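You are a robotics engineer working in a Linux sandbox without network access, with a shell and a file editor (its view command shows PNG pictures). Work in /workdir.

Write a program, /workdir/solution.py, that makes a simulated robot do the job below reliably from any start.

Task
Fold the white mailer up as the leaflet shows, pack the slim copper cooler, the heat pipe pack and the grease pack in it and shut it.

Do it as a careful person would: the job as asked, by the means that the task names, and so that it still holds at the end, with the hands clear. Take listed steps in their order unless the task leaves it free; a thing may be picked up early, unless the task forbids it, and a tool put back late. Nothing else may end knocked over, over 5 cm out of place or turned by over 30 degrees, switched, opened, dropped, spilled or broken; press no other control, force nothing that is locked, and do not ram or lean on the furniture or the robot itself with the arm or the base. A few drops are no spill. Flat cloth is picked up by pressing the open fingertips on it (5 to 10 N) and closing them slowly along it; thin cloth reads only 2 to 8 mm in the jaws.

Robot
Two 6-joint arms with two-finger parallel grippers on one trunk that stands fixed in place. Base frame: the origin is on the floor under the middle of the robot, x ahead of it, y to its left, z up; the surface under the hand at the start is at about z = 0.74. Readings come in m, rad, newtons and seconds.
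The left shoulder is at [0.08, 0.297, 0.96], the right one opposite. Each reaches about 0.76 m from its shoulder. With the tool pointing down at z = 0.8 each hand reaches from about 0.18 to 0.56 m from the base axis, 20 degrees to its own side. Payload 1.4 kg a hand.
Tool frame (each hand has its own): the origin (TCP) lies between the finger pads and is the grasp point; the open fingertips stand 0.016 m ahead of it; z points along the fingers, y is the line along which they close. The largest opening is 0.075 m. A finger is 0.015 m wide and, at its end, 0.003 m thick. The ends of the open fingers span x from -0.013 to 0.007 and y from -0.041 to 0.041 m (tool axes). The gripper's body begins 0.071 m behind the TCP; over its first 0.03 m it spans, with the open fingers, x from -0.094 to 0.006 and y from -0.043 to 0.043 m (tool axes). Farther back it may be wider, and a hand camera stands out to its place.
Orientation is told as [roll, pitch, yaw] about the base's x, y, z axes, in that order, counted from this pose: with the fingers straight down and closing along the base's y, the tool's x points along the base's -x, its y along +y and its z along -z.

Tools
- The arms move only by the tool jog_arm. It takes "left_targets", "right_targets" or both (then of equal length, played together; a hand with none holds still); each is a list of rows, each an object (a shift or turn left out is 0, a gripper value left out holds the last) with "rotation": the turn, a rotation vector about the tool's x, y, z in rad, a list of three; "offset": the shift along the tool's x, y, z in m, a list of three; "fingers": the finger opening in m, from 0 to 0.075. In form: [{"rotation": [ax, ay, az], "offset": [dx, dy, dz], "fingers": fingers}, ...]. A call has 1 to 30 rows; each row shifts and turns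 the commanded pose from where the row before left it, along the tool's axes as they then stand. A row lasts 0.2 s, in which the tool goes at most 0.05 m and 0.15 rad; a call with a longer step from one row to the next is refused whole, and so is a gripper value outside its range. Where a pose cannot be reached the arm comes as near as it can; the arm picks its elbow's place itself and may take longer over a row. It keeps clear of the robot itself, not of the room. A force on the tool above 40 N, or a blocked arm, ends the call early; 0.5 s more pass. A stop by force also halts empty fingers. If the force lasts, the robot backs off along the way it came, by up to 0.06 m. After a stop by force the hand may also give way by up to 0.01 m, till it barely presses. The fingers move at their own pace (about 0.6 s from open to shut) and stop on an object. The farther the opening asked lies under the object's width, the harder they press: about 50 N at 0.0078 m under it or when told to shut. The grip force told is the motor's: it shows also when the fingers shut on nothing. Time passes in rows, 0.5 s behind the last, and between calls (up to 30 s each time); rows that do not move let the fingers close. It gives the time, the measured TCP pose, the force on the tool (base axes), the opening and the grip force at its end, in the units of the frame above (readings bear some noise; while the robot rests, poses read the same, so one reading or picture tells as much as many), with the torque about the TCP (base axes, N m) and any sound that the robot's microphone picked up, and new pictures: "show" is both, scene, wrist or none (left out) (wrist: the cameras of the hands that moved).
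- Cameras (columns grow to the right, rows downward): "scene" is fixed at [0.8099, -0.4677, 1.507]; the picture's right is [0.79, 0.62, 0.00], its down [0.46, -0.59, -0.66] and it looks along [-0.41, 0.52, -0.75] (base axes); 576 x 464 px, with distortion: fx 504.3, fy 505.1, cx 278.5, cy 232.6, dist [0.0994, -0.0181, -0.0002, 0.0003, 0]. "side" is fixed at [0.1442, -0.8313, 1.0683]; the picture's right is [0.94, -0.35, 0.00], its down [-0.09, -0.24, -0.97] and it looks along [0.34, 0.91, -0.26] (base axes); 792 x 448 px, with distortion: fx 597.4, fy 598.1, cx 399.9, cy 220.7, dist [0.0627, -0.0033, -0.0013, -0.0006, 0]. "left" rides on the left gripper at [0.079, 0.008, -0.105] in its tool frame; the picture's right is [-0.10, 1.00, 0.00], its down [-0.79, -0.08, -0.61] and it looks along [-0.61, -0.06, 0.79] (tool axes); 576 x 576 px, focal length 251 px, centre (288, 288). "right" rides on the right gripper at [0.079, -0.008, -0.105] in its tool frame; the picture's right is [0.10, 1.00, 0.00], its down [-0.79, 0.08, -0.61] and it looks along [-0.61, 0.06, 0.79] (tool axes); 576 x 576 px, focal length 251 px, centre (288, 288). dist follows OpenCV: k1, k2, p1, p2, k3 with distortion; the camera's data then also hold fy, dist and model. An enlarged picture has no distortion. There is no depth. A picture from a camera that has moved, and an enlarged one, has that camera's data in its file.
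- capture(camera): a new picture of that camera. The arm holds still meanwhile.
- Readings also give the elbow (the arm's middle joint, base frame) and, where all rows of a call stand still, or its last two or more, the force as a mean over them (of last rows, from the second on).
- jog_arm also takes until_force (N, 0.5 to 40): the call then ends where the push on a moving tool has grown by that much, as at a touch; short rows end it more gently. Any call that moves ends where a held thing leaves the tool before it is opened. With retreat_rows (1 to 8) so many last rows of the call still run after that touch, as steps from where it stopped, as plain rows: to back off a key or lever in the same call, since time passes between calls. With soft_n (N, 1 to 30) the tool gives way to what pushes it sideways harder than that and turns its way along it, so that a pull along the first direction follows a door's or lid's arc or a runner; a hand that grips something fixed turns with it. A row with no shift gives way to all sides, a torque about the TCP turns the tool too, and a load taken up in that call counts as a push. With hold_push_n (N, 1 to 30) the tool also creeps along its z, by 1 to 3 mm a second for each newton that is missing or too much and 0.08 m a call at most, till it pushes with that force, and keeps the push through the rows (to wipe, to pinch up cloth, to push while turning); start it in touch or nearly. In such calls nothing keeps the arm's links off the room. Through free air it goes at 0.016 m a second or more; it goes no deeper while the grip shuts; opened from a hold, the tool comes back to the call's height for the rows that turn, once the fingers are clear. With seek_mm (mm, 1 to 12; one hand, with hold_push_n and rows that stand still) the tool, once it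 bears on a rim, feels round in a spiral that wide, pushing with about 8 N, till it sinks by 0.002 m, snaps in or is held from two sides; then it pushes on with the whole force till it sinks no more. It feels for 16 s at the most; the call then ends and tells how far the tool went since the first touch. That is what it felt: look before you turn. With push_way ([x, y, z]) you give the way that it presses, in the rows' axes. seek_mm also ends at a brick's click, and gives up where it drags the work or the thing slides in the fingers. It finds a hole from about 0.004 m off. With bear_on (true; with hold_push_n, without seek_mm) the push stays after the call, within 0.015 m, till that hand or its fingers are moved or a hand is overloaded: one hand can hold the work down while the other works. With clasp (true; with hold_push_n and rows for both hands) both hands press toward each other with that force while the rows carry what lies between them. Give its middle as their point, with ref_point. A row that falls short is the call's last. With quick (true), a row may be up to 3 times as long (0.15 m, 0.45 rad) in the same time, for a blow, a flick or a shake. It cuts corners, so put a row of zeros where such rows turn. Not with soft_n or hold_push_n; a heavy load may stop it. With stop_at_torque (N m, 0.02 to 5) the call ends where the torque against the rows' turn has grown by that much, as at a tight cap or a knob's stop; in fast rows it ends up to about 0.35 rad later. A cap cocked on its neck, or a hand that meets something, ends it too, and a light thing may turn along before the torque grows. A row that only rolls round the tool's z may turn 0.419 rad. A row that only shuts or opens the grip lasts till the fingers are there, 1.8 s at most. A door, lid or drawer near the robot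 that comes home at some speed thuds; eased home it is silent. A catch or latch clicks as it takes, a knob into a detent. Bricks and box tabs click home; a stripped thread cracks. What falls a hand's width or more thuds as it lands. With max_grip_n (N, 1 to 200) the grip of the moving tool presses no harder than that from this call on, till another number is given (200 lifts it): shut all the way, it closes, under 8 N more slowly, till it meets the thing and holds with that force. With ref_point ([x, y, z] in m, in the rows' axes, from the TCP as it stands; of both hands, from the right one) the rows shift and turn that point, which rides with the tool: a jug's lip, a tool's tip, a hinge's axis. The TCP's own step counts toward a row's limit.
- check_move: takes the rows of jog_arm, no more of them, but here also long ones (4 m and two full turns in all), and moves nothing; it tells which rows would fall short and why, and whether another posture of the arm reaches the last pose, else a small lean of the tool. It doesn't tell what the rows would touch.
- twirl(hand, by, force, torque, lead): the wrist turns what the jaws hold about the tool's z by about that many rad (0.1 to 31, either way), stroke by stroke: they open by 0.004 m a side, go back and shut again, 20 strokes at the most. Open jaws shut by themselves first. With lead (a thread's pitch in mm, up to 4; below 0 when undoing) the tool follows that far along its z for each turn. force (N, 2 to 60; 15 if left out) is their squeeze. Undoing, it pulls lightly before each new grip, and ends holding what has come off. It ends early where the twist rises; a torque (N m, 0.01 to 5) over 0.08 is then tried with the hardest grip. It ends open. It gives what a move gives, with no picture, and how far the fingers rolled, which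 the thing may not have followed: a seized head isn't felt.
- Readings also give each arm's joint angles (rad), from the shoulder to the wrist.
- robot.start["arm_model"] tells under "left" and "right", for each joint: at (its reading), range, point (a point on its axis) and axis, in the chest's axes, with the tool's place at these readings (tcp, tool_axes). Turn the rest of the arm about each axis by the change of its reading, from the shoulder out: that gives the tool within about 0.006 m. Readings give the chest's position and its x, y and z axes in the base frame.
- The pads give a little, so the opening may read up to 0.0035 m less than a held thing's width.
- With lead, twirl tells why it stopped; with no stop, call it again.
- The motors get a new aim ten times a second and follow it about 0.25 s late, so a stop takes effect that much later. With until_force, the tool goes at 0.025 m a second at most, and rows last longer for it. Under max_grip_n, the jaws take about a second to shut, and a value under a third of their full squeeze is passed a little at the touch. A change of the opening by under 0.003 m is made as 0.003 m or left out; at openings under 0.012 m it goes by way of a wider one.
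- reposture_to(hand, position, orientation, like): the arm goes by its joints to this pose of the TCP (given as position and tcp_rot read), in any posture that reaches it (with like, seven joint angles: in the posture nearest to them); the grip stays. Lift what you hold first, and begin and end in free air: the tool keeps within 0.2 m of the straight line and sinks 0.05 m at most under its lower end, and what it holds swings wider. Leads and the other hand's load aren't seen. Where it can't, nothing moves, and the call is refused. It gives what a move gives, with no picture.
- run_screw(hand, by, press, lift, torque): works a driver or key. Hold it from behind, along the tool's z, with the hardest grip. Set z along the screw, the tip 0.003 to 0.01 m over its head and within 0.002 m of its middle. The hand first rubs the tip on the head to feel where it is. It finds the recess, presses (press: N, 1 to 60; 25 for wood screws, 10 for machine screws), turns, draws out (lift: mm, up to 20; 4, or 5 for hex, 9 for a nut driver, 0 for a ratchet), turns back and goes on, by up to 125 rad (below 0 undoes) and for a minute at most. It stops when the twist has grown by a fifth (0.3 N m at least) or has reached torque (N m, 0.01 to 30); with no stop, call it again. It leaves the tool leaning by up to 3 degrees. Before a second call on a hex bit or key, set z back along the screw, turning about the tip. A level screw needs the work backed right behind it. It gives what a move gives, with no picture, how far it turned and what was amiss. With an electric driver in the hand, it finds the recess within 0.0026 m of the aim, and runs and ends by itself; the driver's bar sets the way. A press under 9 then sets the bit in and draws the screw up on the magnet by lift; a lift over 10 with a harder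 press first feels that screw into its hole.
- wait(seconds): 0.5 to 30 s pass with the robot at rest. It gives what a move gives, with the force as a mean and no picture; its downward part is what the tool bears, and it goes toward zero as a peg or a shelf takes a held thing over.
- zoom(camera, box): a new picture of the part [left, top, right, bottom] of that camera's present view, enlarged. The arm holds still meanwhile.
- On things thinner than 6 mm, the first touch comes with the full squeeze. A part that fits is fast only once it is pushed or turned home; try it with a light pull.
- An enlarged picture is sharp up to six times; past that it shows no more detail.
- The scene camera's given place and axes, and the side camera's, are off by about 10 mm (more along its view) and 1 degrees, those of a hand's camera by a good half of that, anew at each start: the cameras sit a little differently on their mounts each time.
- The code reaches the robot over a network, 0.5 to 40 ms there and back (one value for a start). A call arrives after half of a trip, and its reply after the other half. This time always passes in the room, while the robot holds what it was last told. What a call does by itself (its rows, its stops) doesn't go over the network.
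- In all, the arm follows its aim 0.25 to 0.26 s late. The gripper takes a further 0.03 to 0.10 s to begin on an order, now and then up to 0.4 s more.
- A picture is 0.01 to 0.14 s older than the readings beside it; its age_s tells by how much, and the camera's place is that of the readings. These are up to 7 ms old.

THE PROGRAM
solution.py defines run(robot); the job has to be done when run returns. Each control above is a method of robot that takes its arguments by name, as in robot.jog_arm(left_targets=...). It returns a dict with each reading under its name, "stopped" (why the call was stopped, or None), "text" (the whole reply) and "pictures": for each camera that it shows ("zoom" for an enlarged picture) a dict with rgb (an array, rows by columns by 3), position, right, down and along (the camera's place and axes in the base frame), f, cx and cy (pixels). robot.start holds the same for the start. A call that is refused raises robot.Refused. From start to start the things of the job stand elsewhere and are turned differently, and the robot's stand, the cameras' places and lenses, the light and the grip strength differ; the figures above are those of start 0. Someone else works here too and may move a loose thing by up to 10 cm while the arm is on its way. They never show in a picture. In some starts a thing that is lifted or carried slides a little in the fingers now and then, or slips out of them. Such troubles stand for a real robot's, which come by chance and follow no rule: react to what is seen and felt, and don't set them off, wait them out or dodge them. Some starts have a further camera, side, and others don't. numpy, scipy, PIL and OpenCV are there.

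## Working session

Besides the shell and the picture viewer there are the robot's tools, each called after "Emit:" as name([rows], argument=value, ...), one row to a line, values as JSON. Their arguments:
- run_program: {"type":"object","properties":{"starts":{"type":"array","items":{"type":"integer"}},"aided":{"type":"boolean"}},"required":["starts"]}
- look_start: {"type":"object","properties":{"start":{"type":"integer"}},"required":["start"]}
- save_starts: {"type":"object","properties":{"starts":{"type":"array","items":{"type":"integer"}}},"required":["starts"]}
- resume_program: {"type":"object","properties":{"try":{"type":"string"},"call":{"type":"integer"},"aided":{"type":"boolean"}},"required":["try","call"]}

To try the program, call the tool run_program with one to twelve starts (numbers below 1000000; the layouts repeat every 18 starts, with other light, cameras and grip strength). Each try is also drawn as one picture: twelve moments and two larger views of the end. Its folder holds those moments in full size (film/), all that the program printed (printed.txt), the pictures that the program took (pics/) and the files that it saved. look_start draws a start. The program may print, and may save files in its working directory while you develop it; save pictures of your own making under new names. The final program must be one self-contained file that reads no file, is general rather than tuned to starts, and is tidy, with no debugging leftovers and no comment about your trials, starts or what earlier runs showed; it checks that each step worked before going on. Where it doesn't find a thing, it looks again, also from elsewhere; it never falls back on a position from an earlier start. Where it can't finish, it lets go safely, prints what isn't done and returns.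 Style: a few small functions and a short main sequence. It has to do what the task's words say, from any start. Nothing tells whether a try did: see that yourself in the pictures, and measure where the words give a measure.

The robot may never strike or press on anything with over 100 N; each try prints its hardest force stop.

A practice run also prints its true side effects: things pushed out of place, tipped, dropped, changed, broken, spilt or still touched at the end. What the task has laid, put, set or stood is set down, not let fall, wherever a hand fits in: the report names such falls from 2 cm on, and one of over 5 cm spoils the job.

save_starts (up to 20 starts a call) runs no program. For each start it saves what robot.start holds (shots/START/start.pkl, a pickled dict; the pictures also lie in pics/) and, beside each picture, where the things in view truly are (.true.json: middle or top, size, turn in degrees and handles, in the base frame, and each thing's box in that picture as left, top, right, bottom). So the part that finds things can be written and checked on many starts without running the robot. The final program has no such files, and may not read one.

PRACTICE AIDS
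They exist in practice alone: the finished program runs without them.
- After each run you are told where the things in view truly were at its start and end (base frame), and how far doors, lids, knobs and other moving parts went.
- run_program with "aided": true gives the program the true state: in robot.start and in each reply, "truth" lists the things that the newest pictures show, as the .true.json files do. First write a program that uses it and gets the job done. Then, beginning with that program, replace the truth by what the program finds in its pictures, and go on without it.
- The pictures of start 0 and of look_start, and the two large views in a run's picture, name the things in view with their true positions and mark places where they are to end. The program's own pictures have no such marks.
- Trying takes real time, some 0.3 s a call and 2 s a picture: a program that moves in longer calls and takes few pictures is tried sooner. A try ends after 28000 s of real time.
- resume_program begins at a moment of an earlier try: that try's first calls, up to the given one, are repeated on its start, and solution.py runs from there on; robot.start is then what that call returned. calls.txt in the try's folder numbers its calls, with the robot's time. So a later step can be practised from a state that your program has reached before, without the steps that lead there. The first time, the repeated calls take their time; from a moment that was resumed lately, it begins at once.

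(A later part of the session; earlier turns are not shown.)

```bash
cd /workdir; cat solution.py; wc -l dev/final.py
```

```text
import sys; sys.path.insert(0,'/workdir/dev')
from fx import *
def run(robot):
    job=begin(robot,'094_start11:7'); S.job.load=None; S.verbose=True; S.spy=['raise_back']
    go(9)
1606 dev/final.py
```

Emit:
resume_program(try="094_start11", call=726, aided=true)

```text
start 11: the program ran to its end; ended at 911 s after 186 calls; force stops 1, the hardest at 40 N; side effects: none; picture: runs/095_start11/film.png
truly, at the start (base frame, m): white mailer middle [0.394, 0.074, 0.741], turned 95.0 degrees; slim copper cooler middle [0.273, 0.38, 0.748], turned -28.0 degrees; white mailer inside top [0.39, 0.074, 0.743], turned 95.0 degrees; heat pipe pack middle [0.391, -0.262, 0.748], turned 59.0 degrees; grease pack middle [0.455, 0.414, 0.748], turned 38.0 degrees; white mailer right wall top middle [0.38, 0.238, 0.741], turned to 0.0 degrees (shut 90.0, open 0.0); white mailer right back ear middle [0.295, 0.181, 0.741], turned to 0.0 degrees (shut 90.0, open 0.0); white mailer left back ear middle [0.315, -0.048, 0.741], turned to 0.0 degrees (shut 90.0, open 0.0); white mailer left lid wing middle [0.224, -0.048, 0.741], turned to 0.0 degrees (shut 90.0, open 0.0); white mailer right outer wall middle [0.383, 0.201, 0.741], turned to -0.0 degrees (shut 90.0, open 0.0); white mailer right inner wall middle [0.377, 0.275, 0.741], turned to 0.0 degrees (shut 90.0, open 0.0); white mailer back wall middle [0.303, 0.066, 0.741], turned to -0.0 degrees (shut 90.0, open 0.0); white mailer lid middle [0.215, 0.059, 0.741], turned to -0.0 degrees (shut 90.0, open 0.0); white mailer right lid wing middle [0.206, 0.166, 0.741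], turned to 0.0 degrees (shut 90.0, open 0.0); white mailer left outer wall middle [0.405, -0.053, 0.741], turned to -0.0 degrees (shut 90.0, open 0.0); white mailer right front ear middle [0.473, 0.196, 0.741], turned to -0.0 degrees (shut 90.0, open 0.0)
truly, at the end (base frame, m): white mailer middle [0.365, -0.003, 0.741], turned -91.0 degrees; slim copper cooler middle [0.273, 0.38, 0.748], turned -28.0 degrees; white mailer inside top [0.369, -0.003, 0.743], turned -91.0 degrees; heat pipe pack middle [0.424, -0.402, 0.748], turned 0.0 degrees; grease pack middle [0.455, 0.414, 0.748], turned 38.0 degrees; white mailer right lid wing middle [0.422, -0.112, 0.864], turned to 0.0 degrees (shut 90.0, open 0.0); white mailer left lid wing middle [0.426, 0.103, 0.864], turned to 0.0 degrees (shut 90.0, open 0.0); white mailer tuck flap middle [0.426, -0.004, 0.95], turned to 0.0 degrees (shut 90.0, open 0.0); white mailer right wall top middle [0.364, -0.093, 0.81], turned to 80.6 degrees (shut 90.0, open 0.0); white mailer left wall top middle [0.367, 0.087, 0.81], turned to 88.1 degrees (shut 90.0, open 0.0); white mailer lid middle [0.424, -0.004, 0.864], turned to -0.0 degrees (shut 90.0, open 0.0); white mailer left front ear middle [0.335, 0.087, 0.775], turned to 89.5 degrees (shut 90.0, open 0.0); white mailer right front ear middle [0.332, -0.093, 0.775], turned to 89.5 degrees (shut 90.0, open 0.0); white mailer right outer wall middle [0.364, -0.097, 0.776], turned to 89.7 degrees (shut 90.0, open 0.0); white mailer right inner wall middle [0.364, -0.09, 0.777], turned to 98.7 degrees (shut 90.0, open 0.0); white mailer left outer wall middle [0.367, 0.09, 0.776], turned to 89.6 degrees (shut 90.0, open 0.0)
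truly, parts that move: white mailer right wall top turns from 90 (shut) to 0 (open) degrees: 0 at the start, -0.1 to 97 on the way, 80.6 at the end; white mailer right back ear turns from 90 (shut) to 0 (open) degrees: 0 at the start, 0 to 159.7 on the way, 89.5 at the end; white mailer left back ear turns from 90 (shut) to 0 (open) degrees: 0 at the start, 0 to 160 on the way, 89.5 at the end; white mailer left lid wing turns from 90 (shut) to 0 (open) degrees: 0 at the start, 0 to 0 on the way, 0 at the end; white mailer right outer wall turns from 90 (shut) to 0 (open) degrees: -0 at the start, -0 to 90.3 on the way, 89.7 at the end; white mailer right inner wall turns from 90 (shut) to 0 (open) degrees: 0 at the start, 0 to 110.9 on the way, 98.7 at the end; white mailer back wall turns from 90 (shut) to 0 (open) degrees: -0 at the start, -0.7 to 86.2 on the way, 86.2 at the end; white mailer lid turns from 90 (shut) to 0 (open) degrees: -0 at the start, -0 to 0.1 on the way, -0 at the end
```

```bash
cd /workdir/dev; cat ../runs/095_start11/printed.txt | cut -c1-220 | tail -120; ls ../runs/095_start11
```

```text
calls.txt
e01.png
e02.png
e03.png
e04.png
e05.png
e06.png
e07.png
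e08.png
e09.png
e10.png
e11.png
e12.png
e13.png
e14.png
e15.png
e16.png
e17.png
film
film.png
mark_8.pkl
mark_9.pkl
n18_inspect.pkl
n19_inspect.pkl
n20_inspect.pkl
n21_inspect.pkl
out.txt
pics
printed.txt
solution.py
start.pkl
```

```bash
cd /workdir/dev; sed -n 1,560p final.py
```

```text
"""Folds the white mailer, packs the cooler, the heat pipe pack and the grease pack in it and shuts it.

Lengths are in mm, forces in N, folds and leans in degrees. The table frame has x to the robot's right, y ahead of it
and z above the table top. The mailer's frame lies under the middle of its base, with y toward the lid. A place is
(x, y, turn in rad). Hands, and the sides of the mailer, are numbered 1 (right) and -1 (left).
"""
from collections import namedtuple
from contextlib import suppress
from functools import partial
from itertools import pairwise, product

import cv2
import numpy as np
from scipy.spatial.transform import Rotation

X, Y, UP = np.eye(3)
HANDS = (1, -1)
FROM_BASE = np.array([-Y, X, UP])
TABLE_HEIGHT = 740


class Trouble(Exception):
    """A step did not work out."""


# ---------------------------------------------------------------------------------------------------------- geometry

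def sin(degrees):
    return np.sin(np.radians(degrees))


def cos(degrees):
    return np.cos(np.radians(degrees))


def length(vectors):
    return np.linalg.norm(vectors, axis=-1)


def unit(vector):
    return np.array(vector, float) / length(vector)


def wrapped(angle):
    return (angle + np.pi) % (2 * np.pi) - np.pi


def turn(vector):
    return cv2.Rodrigues(np.array(vector, float))[0]


def turn_of(matrix):
    return Rotation.from_matrix(matrix).as_rotvec()


def from_base(points):
    return np.array(points) @ FROM_BASE.T * 1e3 - TABLE_HEIGHT * UP


def posed(points, place):
    return points @ turn(place[2] * UP).T + [place[0], place[1], 0]


def gap(points, others):
    return length(points[:, None, :2] - others[:, :2]).min()


def legs(stops, stride):
    """For each leg from one stop to the next, evenly spaced values that end at that stop."""
    return [np.linspace(a, b, 2 + int(abs(np.subtract(b, a)).max() / stride))[1:] for a, b in pairwise(stops)]


def grid(centre, half, cell, z=0):
    spans = [middle + np.arange(-reach, reach + cell / 2, cell) for middle, reach in zip(centre, half)]
    return np.stack(np.meshgrid(*spans, [z], indexing='ij'), -1)[:, :, 0].astype(float)


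# -------------------------------------------------------------------------------------------------------- the mailer

Panel = namedtuple('Panel', 'parent hinge out outline')


def make_panels():
    """The panels of the flat blank, each with the panel it hangs on, a point of that crease and the way out of it."""
    def whole(half):
        return half + [(-x, y) for x, y in half[::-1] if x]

    front = [(90.5, -56.5), (90.5, -124), (10.5, -124), (9.1, -118.7), (5.3, -114.9), (0, -113.5)]
    flap = [(77.7, 234), (77.7, 274), (75, 284.5), (67.3, 292.3), (56.7, 295.3)]
    ear = [(90, 59.5), (139, 59.5), (142.7, 63), (142.7, 105.7), (117.5, 119.7), (90, 122)]
    inner = [(168.2, 53.5), (234.5, 50.5), (234.5, 40), (238, 38), (238, 21), (234.5, 19)]
    wing = [(82, 125.5), (91, 128), (101, 133), (111.5, 141), (124, 153), (141, 173), (141, 206.5), (82.7, 227)]
    panels = {'base': Panel(None, (0, 0), (0, 1), whole([(93.3, -56.5), (93.3, 56.5)])),
              'front': Panel('base', (0, -56.5), (0, -1), whole(front)),
              'back': Panel('base', (0, 56.5), (0, 1), whole([(90.5, 56.5), (90.5, 124.5)])),
              'lid': Panel('back', (0, 124.5), (0, 1), whole([(82.7, 124.5), (82.7, 234)])),
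              'flap': Panel('lid', (0, 234), (0, 1), whole(flap))}
    for side in HANDS:
        for name, parent, outline in (
                ('front ear', 'front', [(x, -y) for x, y in ear]),
                ('back ear', 'back', ear),
                ('outer', 'base', [(93.3, -57.8), (161.3, -57.8), (161.3, 57.8), (93.3, 57.8)]),
                ('top', ('outer', side), [(161.3, -53.7), (168.2, -53.5), (168.2, 53.5), (161.3, 53.7)]),
                ('inner', ('top', side), [(x, -y) for x, y in inner] + inner[::-1]),
                ('wing', 'lid', wing)):
            outline = [(side * x, y) for x, y in outline]
            panels[name, side] = Panel(parent, (outline[0][0], 0), (side, 0), outline)
    return panels


def make_panel_map():
    """The panel's number at each mm of the flat blank."""
    numbers = np.full((440, 490), -1, np.int32)
    for number, panel in enumerate(PANELS.values()):
        cv2.fillPoly(numbers, [np.round(panel.outline + MAP_ORIGIN).astype(np.int32)], number)
    return numbers


def make_edges():
    """Points along all edges of the flat blank: their panels, the points and the edges' directions."""
    rows = []
    for number, panel in enumerate(PANELS.values()):
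        for a, b in zip(np.array(panel.outline), np.roll(panel.outline, -1, 0)):
            count = int(length(b - a) / 7)
            rows += [[number, *(a + (b - a) * (i + .5) / count), 0, *unit(b - a), 0] for i in range(count)]
    rows = np.array(rows)
    return rows[:, 0].astype(int), rows[:, 1:4], rows[:, 4:]


CARD = 3
MAP_ORIGIN = np.array([245, 135])
PANELS = make_panels()
NAMES = list(PANELS)
PANEL_MAP = make_panel_map()
EDGE_PANEL, EDGE_POINT, EDGE_WAY = make_edges()


def panel_at(points):
    column, row = [np.clip(points[..., i] + MAP_ORIGIN[i] + .5, 0, PANEL_MAP.shape[1 - i] - 1) for i in (0, 1)]
    return PANEL_MAP[row.astype(int), column.astype(int)]


class Mailer:
    """Where the mailer is and how far each crease is folded; mailer[name] is a panel's fold."""

    def __init__(self):
        self.place = np.array([0, 400, 0.])
        self.folds = np.zeros(len(NAMES))
        self.doubts = np.array([.7 * (name != 'base') for name in NAMES])

    def __getitem__(self, name):
        return self.folds[NAMES.index(name)]

    def __setitem__(self, name, fold):
        self.folds[NAMES.index(name)], self.doubts[NAMES.index(name)] = fold, 6

    def lock(self, *names):
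        for name in names:
            self[name] = 90
            self.doubts[NAMES.index(name)] = 1

    def frames(self):
        """For each panel, the rotation and shift from the flat blank to the table frame."""
        frames = {'base': (turn(self.place[2] * UP), np.r_[self.place[:2], 0])}
        for (name, panel), fold in list(zip(PANELS.items(), self.folds))[1:]:
            axes, origin = frames[panel.parent]
            hinge = np.r_[panel.hinge, CARD / 2]
            bend = turn(np.radians(fold) * np.array([panel.out[1], -panel.out[0], 0]))
            frames[name] = axes @ bend, origin + axes @ (hinge - bend @ hinge)
        return [np.array(part) for part in zip(*frames.values())]

    def folded(self, points, panels):
        axes, origins = self.frames()
        return np.einsum('nij,nj->ni', axes[panels], points) + origins[panels]

    def hit(self, eye, rays):
        """Which of the rays from the eye meet a panel."""
        met = np.zeros(rays.shape[:-1], bool)
        for number, (axes, origin) in enumerate(zip(*self.frames())):
            start, ways = (eye - origin) @ axes, rays @ axes
            reach = (CARD * (start[2] > CARD / 2) - start[2]) / (ways[..., 2:] + 1e-12)
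            met |= (reach[..., 0] > 0) & (panel_at(start + reach * ways) == number)
        return met


# ---------------------------------------------------------------------------------------------------------- the arms

JOINTS = [0, 1, 3, 4, 5, 6]
DEAD_BAND = np.radians([.35, 1.3, .9, 1.2, 1.1, 1.0])
STIFFNESS = np.array([80, 70, 70, 23, 16.5, 20]) * 1e3
LIMIT_MARGINS = np.radians([3, 3, 3, 7, 5, 4])[:, None] * [1, -1]
WRIST_SAG = 7.5e-5 * np.array([0, 0, 0, 1, 1, 0])
REACH_SLACK = 20
GRIPPER_MIDDLE = np.array([-44, 0, -90])
# The errors of an arm: its joints' zeros, its base's shift and tilt, its camera's shift and turn.
ERROR_SPREAD = np.r_[np.radians([1, 1, 1, 4, 2, 2]), 15, 15, 15, .01, .01, 8, 8, 8, .02, .02, .02]

# A pose puts the fingertip that is `finger` off the tool's middle at the point, pushing there with the force.
Pose = namedtuple('Pose', 'point axes grip finger force', defaults=(0, 0, np.zeros(3)))
Waypoint = namedtuple('Waypoint', 'joints bend grip')


def tool_axes(wrist, camera):
    """The tool's axes with the wrist and the hand's camera toward these directions."""
    z = -unit(wrist)
    x = unit(camera - z * (z @ camera))
    return np.stack([x, np.cross(z, x), z], 1)


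def astride(out, camera, lean, tilt=0):
    """Tool axes with the jaws along `out`, the wrist tilted to the camera's side and then leaning outward."""
    return turn(np.radians(lean) * np.cross(UP, out)) @ tool_axes(UP * cos(tilt) + camera * sin(tilt), camera)


def fingertip(finger):
    return np.array([1, finger, 16.])


def outer_finger(axes, out, grip):
    return np.sign(axes[:, 1] @ out) * grip / 2


def raised(pose, z):
    return pose._replace(point=np.r_[pose.point[:2], z], force=np.zeros(3))


def shifted(pose, by):
    return pose._replace(point=pose.point + by, force=np.zeros(3))


def drawn_back(pose, by):
    return shifted(pose, -by * pose.axes[:, 2])


def gripping(pose, grip):
    return pose._replace(grip=grip)


def pushing(pose, force):
    return pose._replace(force=force)


class Arm:
    """One arm: its kinematics, its last readings, where it should be (goal) and what its motors are told (aim)."""

    def __init__(self, name, start):
        model, chest, picture = start['arm_model'][name], np.array(start['chest position']), start['pictures'][name]
        self.name = name
        self.home = np.array(model['at'])[JOINTS]
        self.limits = np.array(model['range'])[JOINTS] + LIMIT_MARGINS
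        self.pivots = from_base(np.array(model['point'])[JOINTS] + chest)
        self.spindles = np.array([FROM_BASE @ unit(axis) for axis in np.array(model['axis'])[JOINTS]])
        self.tool = from_base(model['tcp'] + chest), FROM_BASE @ turn(turn_of(np.array(model['tool_axes']).T))
        self.error = np.zeros(len(ERROR_SPREAD))
        self.read(start)
        self.relax()
        self.aim, self.grip = self.joints, self.width
        tcp, axes = self.chain(self.joints)[:2]
        camera = FROM_BASE @ np.stack([picture['right'], picture['down'], picture['along']], 1)
        self.mount = axes.T @ (from_base(picture['position']) - tcp), turn(turn_of(axes.T @ camera))

    def read(self, reply):
        self.joints = np.array(reply[f'{self.name}_joint angles'])[JOINTS]
        self.width = reply[f'{self.name}_grip_width'] * 1e3
        self.moment = FROM_BASE @ reply[f'{self.name}_moment'] * 1e3

    def relax(self):
        self.goal, self.bend, self.lead, self.push = self.joints, np.zeros(6), np.zeros(6), np.zeros(3)

    def camera(self):
        return self.mount[0] + self.error[11:14], self.mount[1] @ turn(self.error[14:])

    def chain(self, joints):
        """The TCP, the tool's axes, and the joints' pivots and spindles, as the robot itself reckons them."""
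        axes, origin, pivots, spindles = np.eye(3), np.zeros(3), [], []
        for pivot, spindle, angle in zip(self.pivots, self.spindles, joints - self.home):
            pivots.append(axes @ pivot + origin)
            spindles.append(axes @ spindle)
            bend = turn(spindle * angle)
            axes, origin = axes @ bend, origin + axes @ (pivot - bend @ pivot)
        return axes @ self.tool[0] + origin, axes @ self.tool[1], np.array(pivots), np.array(spindles)

    def levers(self, joints, point):
        """How a point of the tool moves with each joint."""
        tcp, axes, pivots, spindles = self.chain(joints)
        return np.cross(spindles, tcp + axes @ point - pivots)

    def true(self, joints):
        """The TCP and the tool's axes as they truly stand at these joint readings."""
        sag = WRIST_SAG * (self.levers(joints, GRIPPER_MIDDLE) @ -UP)
        tcp, axes = self.chain(joints + self.error[:6] + sag)[:2]
        tilt = turn([*self.error[9:11], 0])
        return tilt @ (tcp - self.pivots[0]) + self.pivots[0] + self.error[6:9], tilt @ axes

    def solve(self, tcp, axes, joints):
        """The joints, near these, that bring the tool to the pose, and by how much they miss it."""
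        for _ in range(40):
            at, facing = self.true(joints)
            miss = np.r_[tcp - at, 150 * turn_of(axes @ facing.T)]
            if miss @ miss < .002:
                break
            slopes = np.vstack([self.levers(joints, np.zeros(3)).T, 150 * self.chain(joints)[3].T])
            slopes[:, joints == np.where(miss @ slopes > 0, self.limits[:, 1], self.limits[:, 0])] = 0
            step = slopes.T @ np.linalg.solve(slopes @ slopes.T + (20 + miss @ miss / 2) * np.eye(6), miss)
            joints = np.clip(joints + step * min(1, .4 / abs(step).max()), *self.limits.T)
        return joints, length(miss)

    def posture(self, tcp, axes):
        """As solve, for the elbow-up posture."""
        way, found = tcp - 200 * axes[:, 2] - self.pivots[0], []
        for roll in (0, 1.5, -1.5):
            found.append(self.solve(tcp, axes, np.array([np.arctan2(-way[0], way[1]), .24, 1.4, 1, 1.57, roll])))
            if found[-1][1] < .5:
                break
        return min(found, key=lambda result: result[1])

    def aims_for(self, path):
        """Aims and grips that lead the joints along the path, ahead by their dead band and their bend under load."""
        aims = []
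        for joints, bend, grip in path:
            self.lead = np.clip(self.lead + (joints + bend - self.goal - self.bend) / .003, -1, 1)
            self.goal, self.bend = joints, bend
            aims.append((joints + bend + DEAD_BAND * self.lead, grip))
        return aims

    def correction(self):
        """An aim that takes the joints, stuck by friction, the rest of the way to their goal."""
        error, ahead = self.goal - self.joints, self.aim - self.joints
        onward = np.where(error * ahead > 0, self.aim + error, self.goal + .85 * DEAD_BAND * np.sign(error))
        return [(np.where(abs(error) < .0015, self.joints + .7 * ahead, onward), self.grip)]

    def stride(self, start, end):
        """The shift and the turn, in the tool's axes, from one aim to another."""
        (tcp, axes), (to, facing) = self.chain(start)[:2], self.chain(end)[:2]
        return axes.T @ (to - tcp), turn_of(axes.T @ facing)

    def row_counts(self, aims):
        strides = [self.stride(start, end) for (start, _), (end, _) in zip([(self.aim, 0)] + aims, aims)]
        return [1 + int(max(length(shift) / 47, length(spin) / .142)) for shift, spin in strides]

    def divided(self, aims, counts):
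        return [(start + (end - start) * (i + 1) / count, grip)
                for (start, _), (end, grip), count in zip([(self.aim, 0)] + aims, aims, counts) for i in range(count)]

    def rows(self, aims):
        rows = []
        for (start, before), (end, grip) in zip([(self.aim, self.grip)] + aims, aims):
            shift, spin = self.stride(start, end)
            rows.append({'offset': (shift / 1e3).tolist(), 'rotation': spin.tolist()})
            if grip != before:
                rows[-1]['fingers'] = float(np.clip(grip, 0, 75)) / 1e3
        return rows


def reached(joints, miss):
    if miss > REACH_SLACK:
        raise Trouble('a pose is out of reach')
    return joints


class Hands:
    """Moves the two arms through poses. Poses are given in the frame at self.frame, and by hand: {hand: [poses]}."""

    def __init__(self, robot):
        self.robot = robot
        self.arms = {1: Arm('right', robot.start), -1: Arm('left', robot.start)}
        self.frame = np.zeros(3)
        self.clicks = 0

    def take(self, reply):
        for arm in self.arms.values():
            arm.read(reply)
        self.clicks += str(reply.get('heard')).count('click')
        return reply['stopped']

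    def wait(self, seconds):
        self.take(self.robot.wait(seconds=seconds))

    def heading(self):
        return turn(self.frame[2] * UP)

    def here(self, hand, finger=0):
        arm = self.arms[hand]
        tcp, axes = arm.true(arm.joints)
        point = (tcp + axes @ fingertip(finger) - [*self.frame[:2], 0]) @ self.heading()
        return Pose(point, self.heading().T @ axes, arm.grip, finger)

    def target(self, pose):
        axes = self.heading() @ pose.axes
        return posed(pose.point, self.frame) - axes @ fingertip(pose.finger), axes

    def send(self, aims, **options):
        """Plays lists of aims of equal length; tells whether they ran to their end."""
        counts = np.max([self.arms[hand].row_counts(steps) for hand, steps in aims.items()], 0)
        aims = {self.arms[hand]: self.arms[hand].divided(steps, counts) for hand, steps in aims.items()}
        for first in range(0, counts.sum(), 30):
            batch = {arm: steps[first:first + 30] for arm, steps in aims.items()}
            rows = {f'{arm.name}_targets': arm.rows(steps) for arm, steps in batch.items()}
            verdict = self.robot.check_move(**rows)['text']
            if 'every row' not in verdict:
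                for arm in aims:
                    arm.relax()
                raise Trouble(verdict)
            stop = self.take(self.robot.jog_arm(**rows, **options))
            for arm, steps in batch.items():
                arm.aim, arm.grip = steps[-1]
            if stop:
                self.after_stop(stop, aims)
                return False
        return True

    def after_stop(self, stop, moving):
        """A stop leaves both arms aimed where they stand, so the resting one has to take up its push again."""
        resting = {hand: [(arm.aim, arm.grip)] for hand, arm in self.arms.items() if arm not in moving}
        for arm in self.arms.values():
            arm.aim = arm.joints
        for arm in moving:
            arm.relax()
            arm.grip = -1
        if resting:
            self.send(resting)
        if 'left the tool' not in stop:
            raise Trouble(stop)

    def play(self, paths, settle, **options):
        count = max(map(len, paths.values())) + 1
        paths = {hand: path + path[-1:] * (count - len(path)) for hand, path in paths.items()}
        arms = {hand: self.arms[hand] for hand in paths}
        while not self.send({hand: arms[hand].aims_for(path) for hand, path in paths.items()}, **options):
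            off = sum(length([step.joints - arms[hand].joints for step in path]) for hand, path in paths.items())
            paths = {hand: path[min(off.argmin() + 1, len(path) - 1):] for hand, path in paths.items()}
        for _ in range(settle):
            if any(length(arm.true(arm.joints)[0] - arm.true(arm.goal)[0]) > .8 for arm in arms.values()):
                self.send({hand: arm.correction() for hand, arm in arms.items()})

    def line(self, arm, poses, step):
        joints, (tcp, axes), path = arm.goal, arm.true(arm.goal), []
        for pose in poses:
            (to, facing), tip = self.target(pose), fingertip(pose.finger)
            start, end, spin = tcp + axes @ tip, to + facing @ tip, turn_of(axes.T @ facing)
            push, arm.push = arm.push, self.heading() @ pose.force
            rows = max(1, length(end - start) / step, length(spin) / min(.12, step / 150),
                       length(arm.push - push) / min(6, step / 2.5))
            for share in np.linspace(0, 1, 1 + int(np.ceil(rows)))[1:]:
                now = axes @ turn(spin * share)
                joints = reached(*arm.solve(start + (end - start) * share - now @ tip, now, joints))
                bend = arm.levers(joints, tip) @ (push + (arm.push - push) * share) / STIFFNESS
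                path.append(Waypoint(joints, bend, pose.grip))
            tcp, axes = to, facing
        return path

    def move(self, poses, step=20, settle=0, **options):
        """Takes the fingertips along straight lines, by so many mm a row."""
        self.play({hand: self.line(self.arms[hand], stops, step) for hand, stops in poses.items()}, settle, **options)

    def arc(self, arm, poses):
        start, path, arm.push = arm.goal, [], np.zeros(3)
        for pose in poses:
            end = reached(*arm.posture(*self.target(pose)))
            shift, spin = arm.stride(start, end)
            rows = 1 + int(max(length(shift) / 38, length(spin) / .125, abs(end - start).max() / .13))
            path += [Waypoint(joints, np.zeros(6), pose.grip) for joints in np.linspace(start, end, rows + 1)[1:]]
            start = end
        return path

    def swing(self, poses, settle=0):
        """Takes the hands through free air by their joints."""
        self.play({hand: self.arc(self.arms[hand], stops) for hand, stops in poses.items()}, settle)

    def lacking(self, hand, pose, loose):
        """The further force that would bring the fingertip to its point, leaving out the loose direction."""
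        arm, keep = self.arms[hand], np.eye(3) - np.outer(loose, loose)
        levers = arm.levers(arm.joints, fingertip(pose.finger)) @ self.heading() @ keep
        give = levers.T @ (levers / STIFFNESS[:, None]) + 1.5 * np.eye(3)
        return np.linalg.solve(give, keep @ (pose.point - self.here(hand, pose.finger).point))

    def track(self, stages, step=10, gain=.9, loose=np.zeros(3), most_lag=np.inf):
        """Moves through stages of poses under load, making up for what the joints give; returns the added forces."""
        extra = {hand: np.zeros(3) for hand in HANDS}
        for stage in stages:
            self.move({hand: [pose._replace(force=pose.force + extra[hand]) for pose in poses]
                       for hand, poses in stage.items()}, step)
            for hand, poses in stage.items():
                if length(self.here(hand, poses[-1].finger).point - poses[-1].point) > most_lag:
                    raise Trouble('the hand is held up')
                lack = self.lacking(hand, poses[-1], UP if poses[-1].force[2] <= -8 else loose)
                extra[hand] = np.clip(extra[hand] + gain * lack, -8, 8)
        return extra


# ------------------------------------------------------------------------------------------------------------ seeing

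CELL = 4
GRID = grid((0, 448), (660, 448), CELL)
SLIP_SPREAD = np.r_[[.7] * 3, [.003] * 3]
OPEN_TIPS = np.array([[5.5, -39, 15.5], [5.5, 39, 15.5]])


def sample(image, pixels):
    values = cv2.remap(image, pixels.astype('f4').reshape(len(pixels), -1, 2), None, cv2.INTER_LINEAR)
    return values.reshape(pixels.shape[:-1] + image.shape[2:])


def cells(points):
    index = np.round((points[..., :2] - GRID[0, 0, :2]) / CELL).astype(int)
    return np.clip(index, 0, np.array(GRID.shape[:2]) - 1)


class View:
    """A picture of a hand's camera. `card` runs from -1 on the green mat to 1 on card; `clear` is 0 on the gripper."""

    def __init__(self, arm, picture):
        self.arm, self.joints, self.slip = arm, arm.joints, np.zeros(6)
        self.focal, self.centre = picture['f'], np.array([picture['cx'], picture['cy']]) - .5
        self.rgb = cv2.GaussianBlur(picture['rgb'].astype('f4'), (0, 0), .6)
        self.pale, bright = self.rgb.min(2), self.rgb.max(2)
        logs = np.log(cv2.GaussianBlur(self.rgb, (0, 0), .8) + 4)
        hue = logs[..., [0, 2]] - logs[..., 1:2]
        green, lit = -hue.mean(2), bright > 55
        on_mat = lit & (green > .07)
        mat = np.median(hue[on_mat], 0) if on_mat.mean() > .02 else np.array([-.25, -.1])
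        level = -mat.mean()
        self.hue = (hue - mat).astype('f4')
        self.card = (np.clip((.012 + .42 * level - green) / (.2 * level), -1, 1) * lit).astype('f4')
        self.clear = cv2.erode((cv2.blur(bright, (5, 5)) > 75).astype('f4'), np.ones((5, 5)))
        self.clear[:235], self.clear[400:] = 1, 0

    def pose(self):
        (tcp, axes), (eye, facing) = self.arm.true(self.joints), self.arm.camera()
        return tcp + axes @ eye + self.slip[:3], axes @ facing @ turn(self.slip[3:])

    def pixels(self, points, pose=None):
        eye, facing = pose or self.pose()
        ways = (points - eye) @ facing
        return self.centre + self.focal * ways[..., :2] / np.maximum(ways[..., 2:], 1e-3)

    def rays(self, pixels):
        eye, facing = self.pose()
        return eye, np.concatenate([(pixels - self.centre) / self.focal, np.ones_like(pixels[..., :1])], -1) @ facing.T

    def silhouette(self, mailer, reach):
        """The model's edge points that lie against the background: points, panels, pixels and outward normals."""
        axes, origins = mailer.frames()
        faces_up = np.einsum('ni,ni->n', self.pose()[0] - origins, axes[:, :, 2]) > CARD / 2
        points = EDGE_POINT + CARD * UP * faces_up[EDGE_PANEL, None]
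        pixels = self.pixels(mailer.folded(points, EDGE_PANEL))
        normals = (self.pixels(mailer.folded(points + EDGE_WAY, EDGE_PANEL)) - pixels)[:, ::-1] * [1, -1]
        normals /= length(normals)[:, None] + 1e-9
        probes = np.array([-reach / 2 - 5, -3, 3, reach / 2 + 5])
        well_behind, behind, ahead, well_ahead = mailer.hit(
            *self.rays(pixels[:, None] + probes[:, None] * normals[:, None])).T
        normals[ahead] *= -1
        free = (behind & ~ahead & ~well_ahead) | (ahead & ~behind & ~well_behind)
        free &= (abs(pixels - self.centre) < self.centre - 5).all(1)
        return points[free], EDGE_PANEL[free], pixels[free], normals[free]

    def outline(self, mailer, reach):
        """Pairs the silhouette with card-to-mat edges within reach; gives the function for their misses in pixels."""
        points, panels, pixels, normals = self.silhouette(mailer, reach)
        if not len(points):
```

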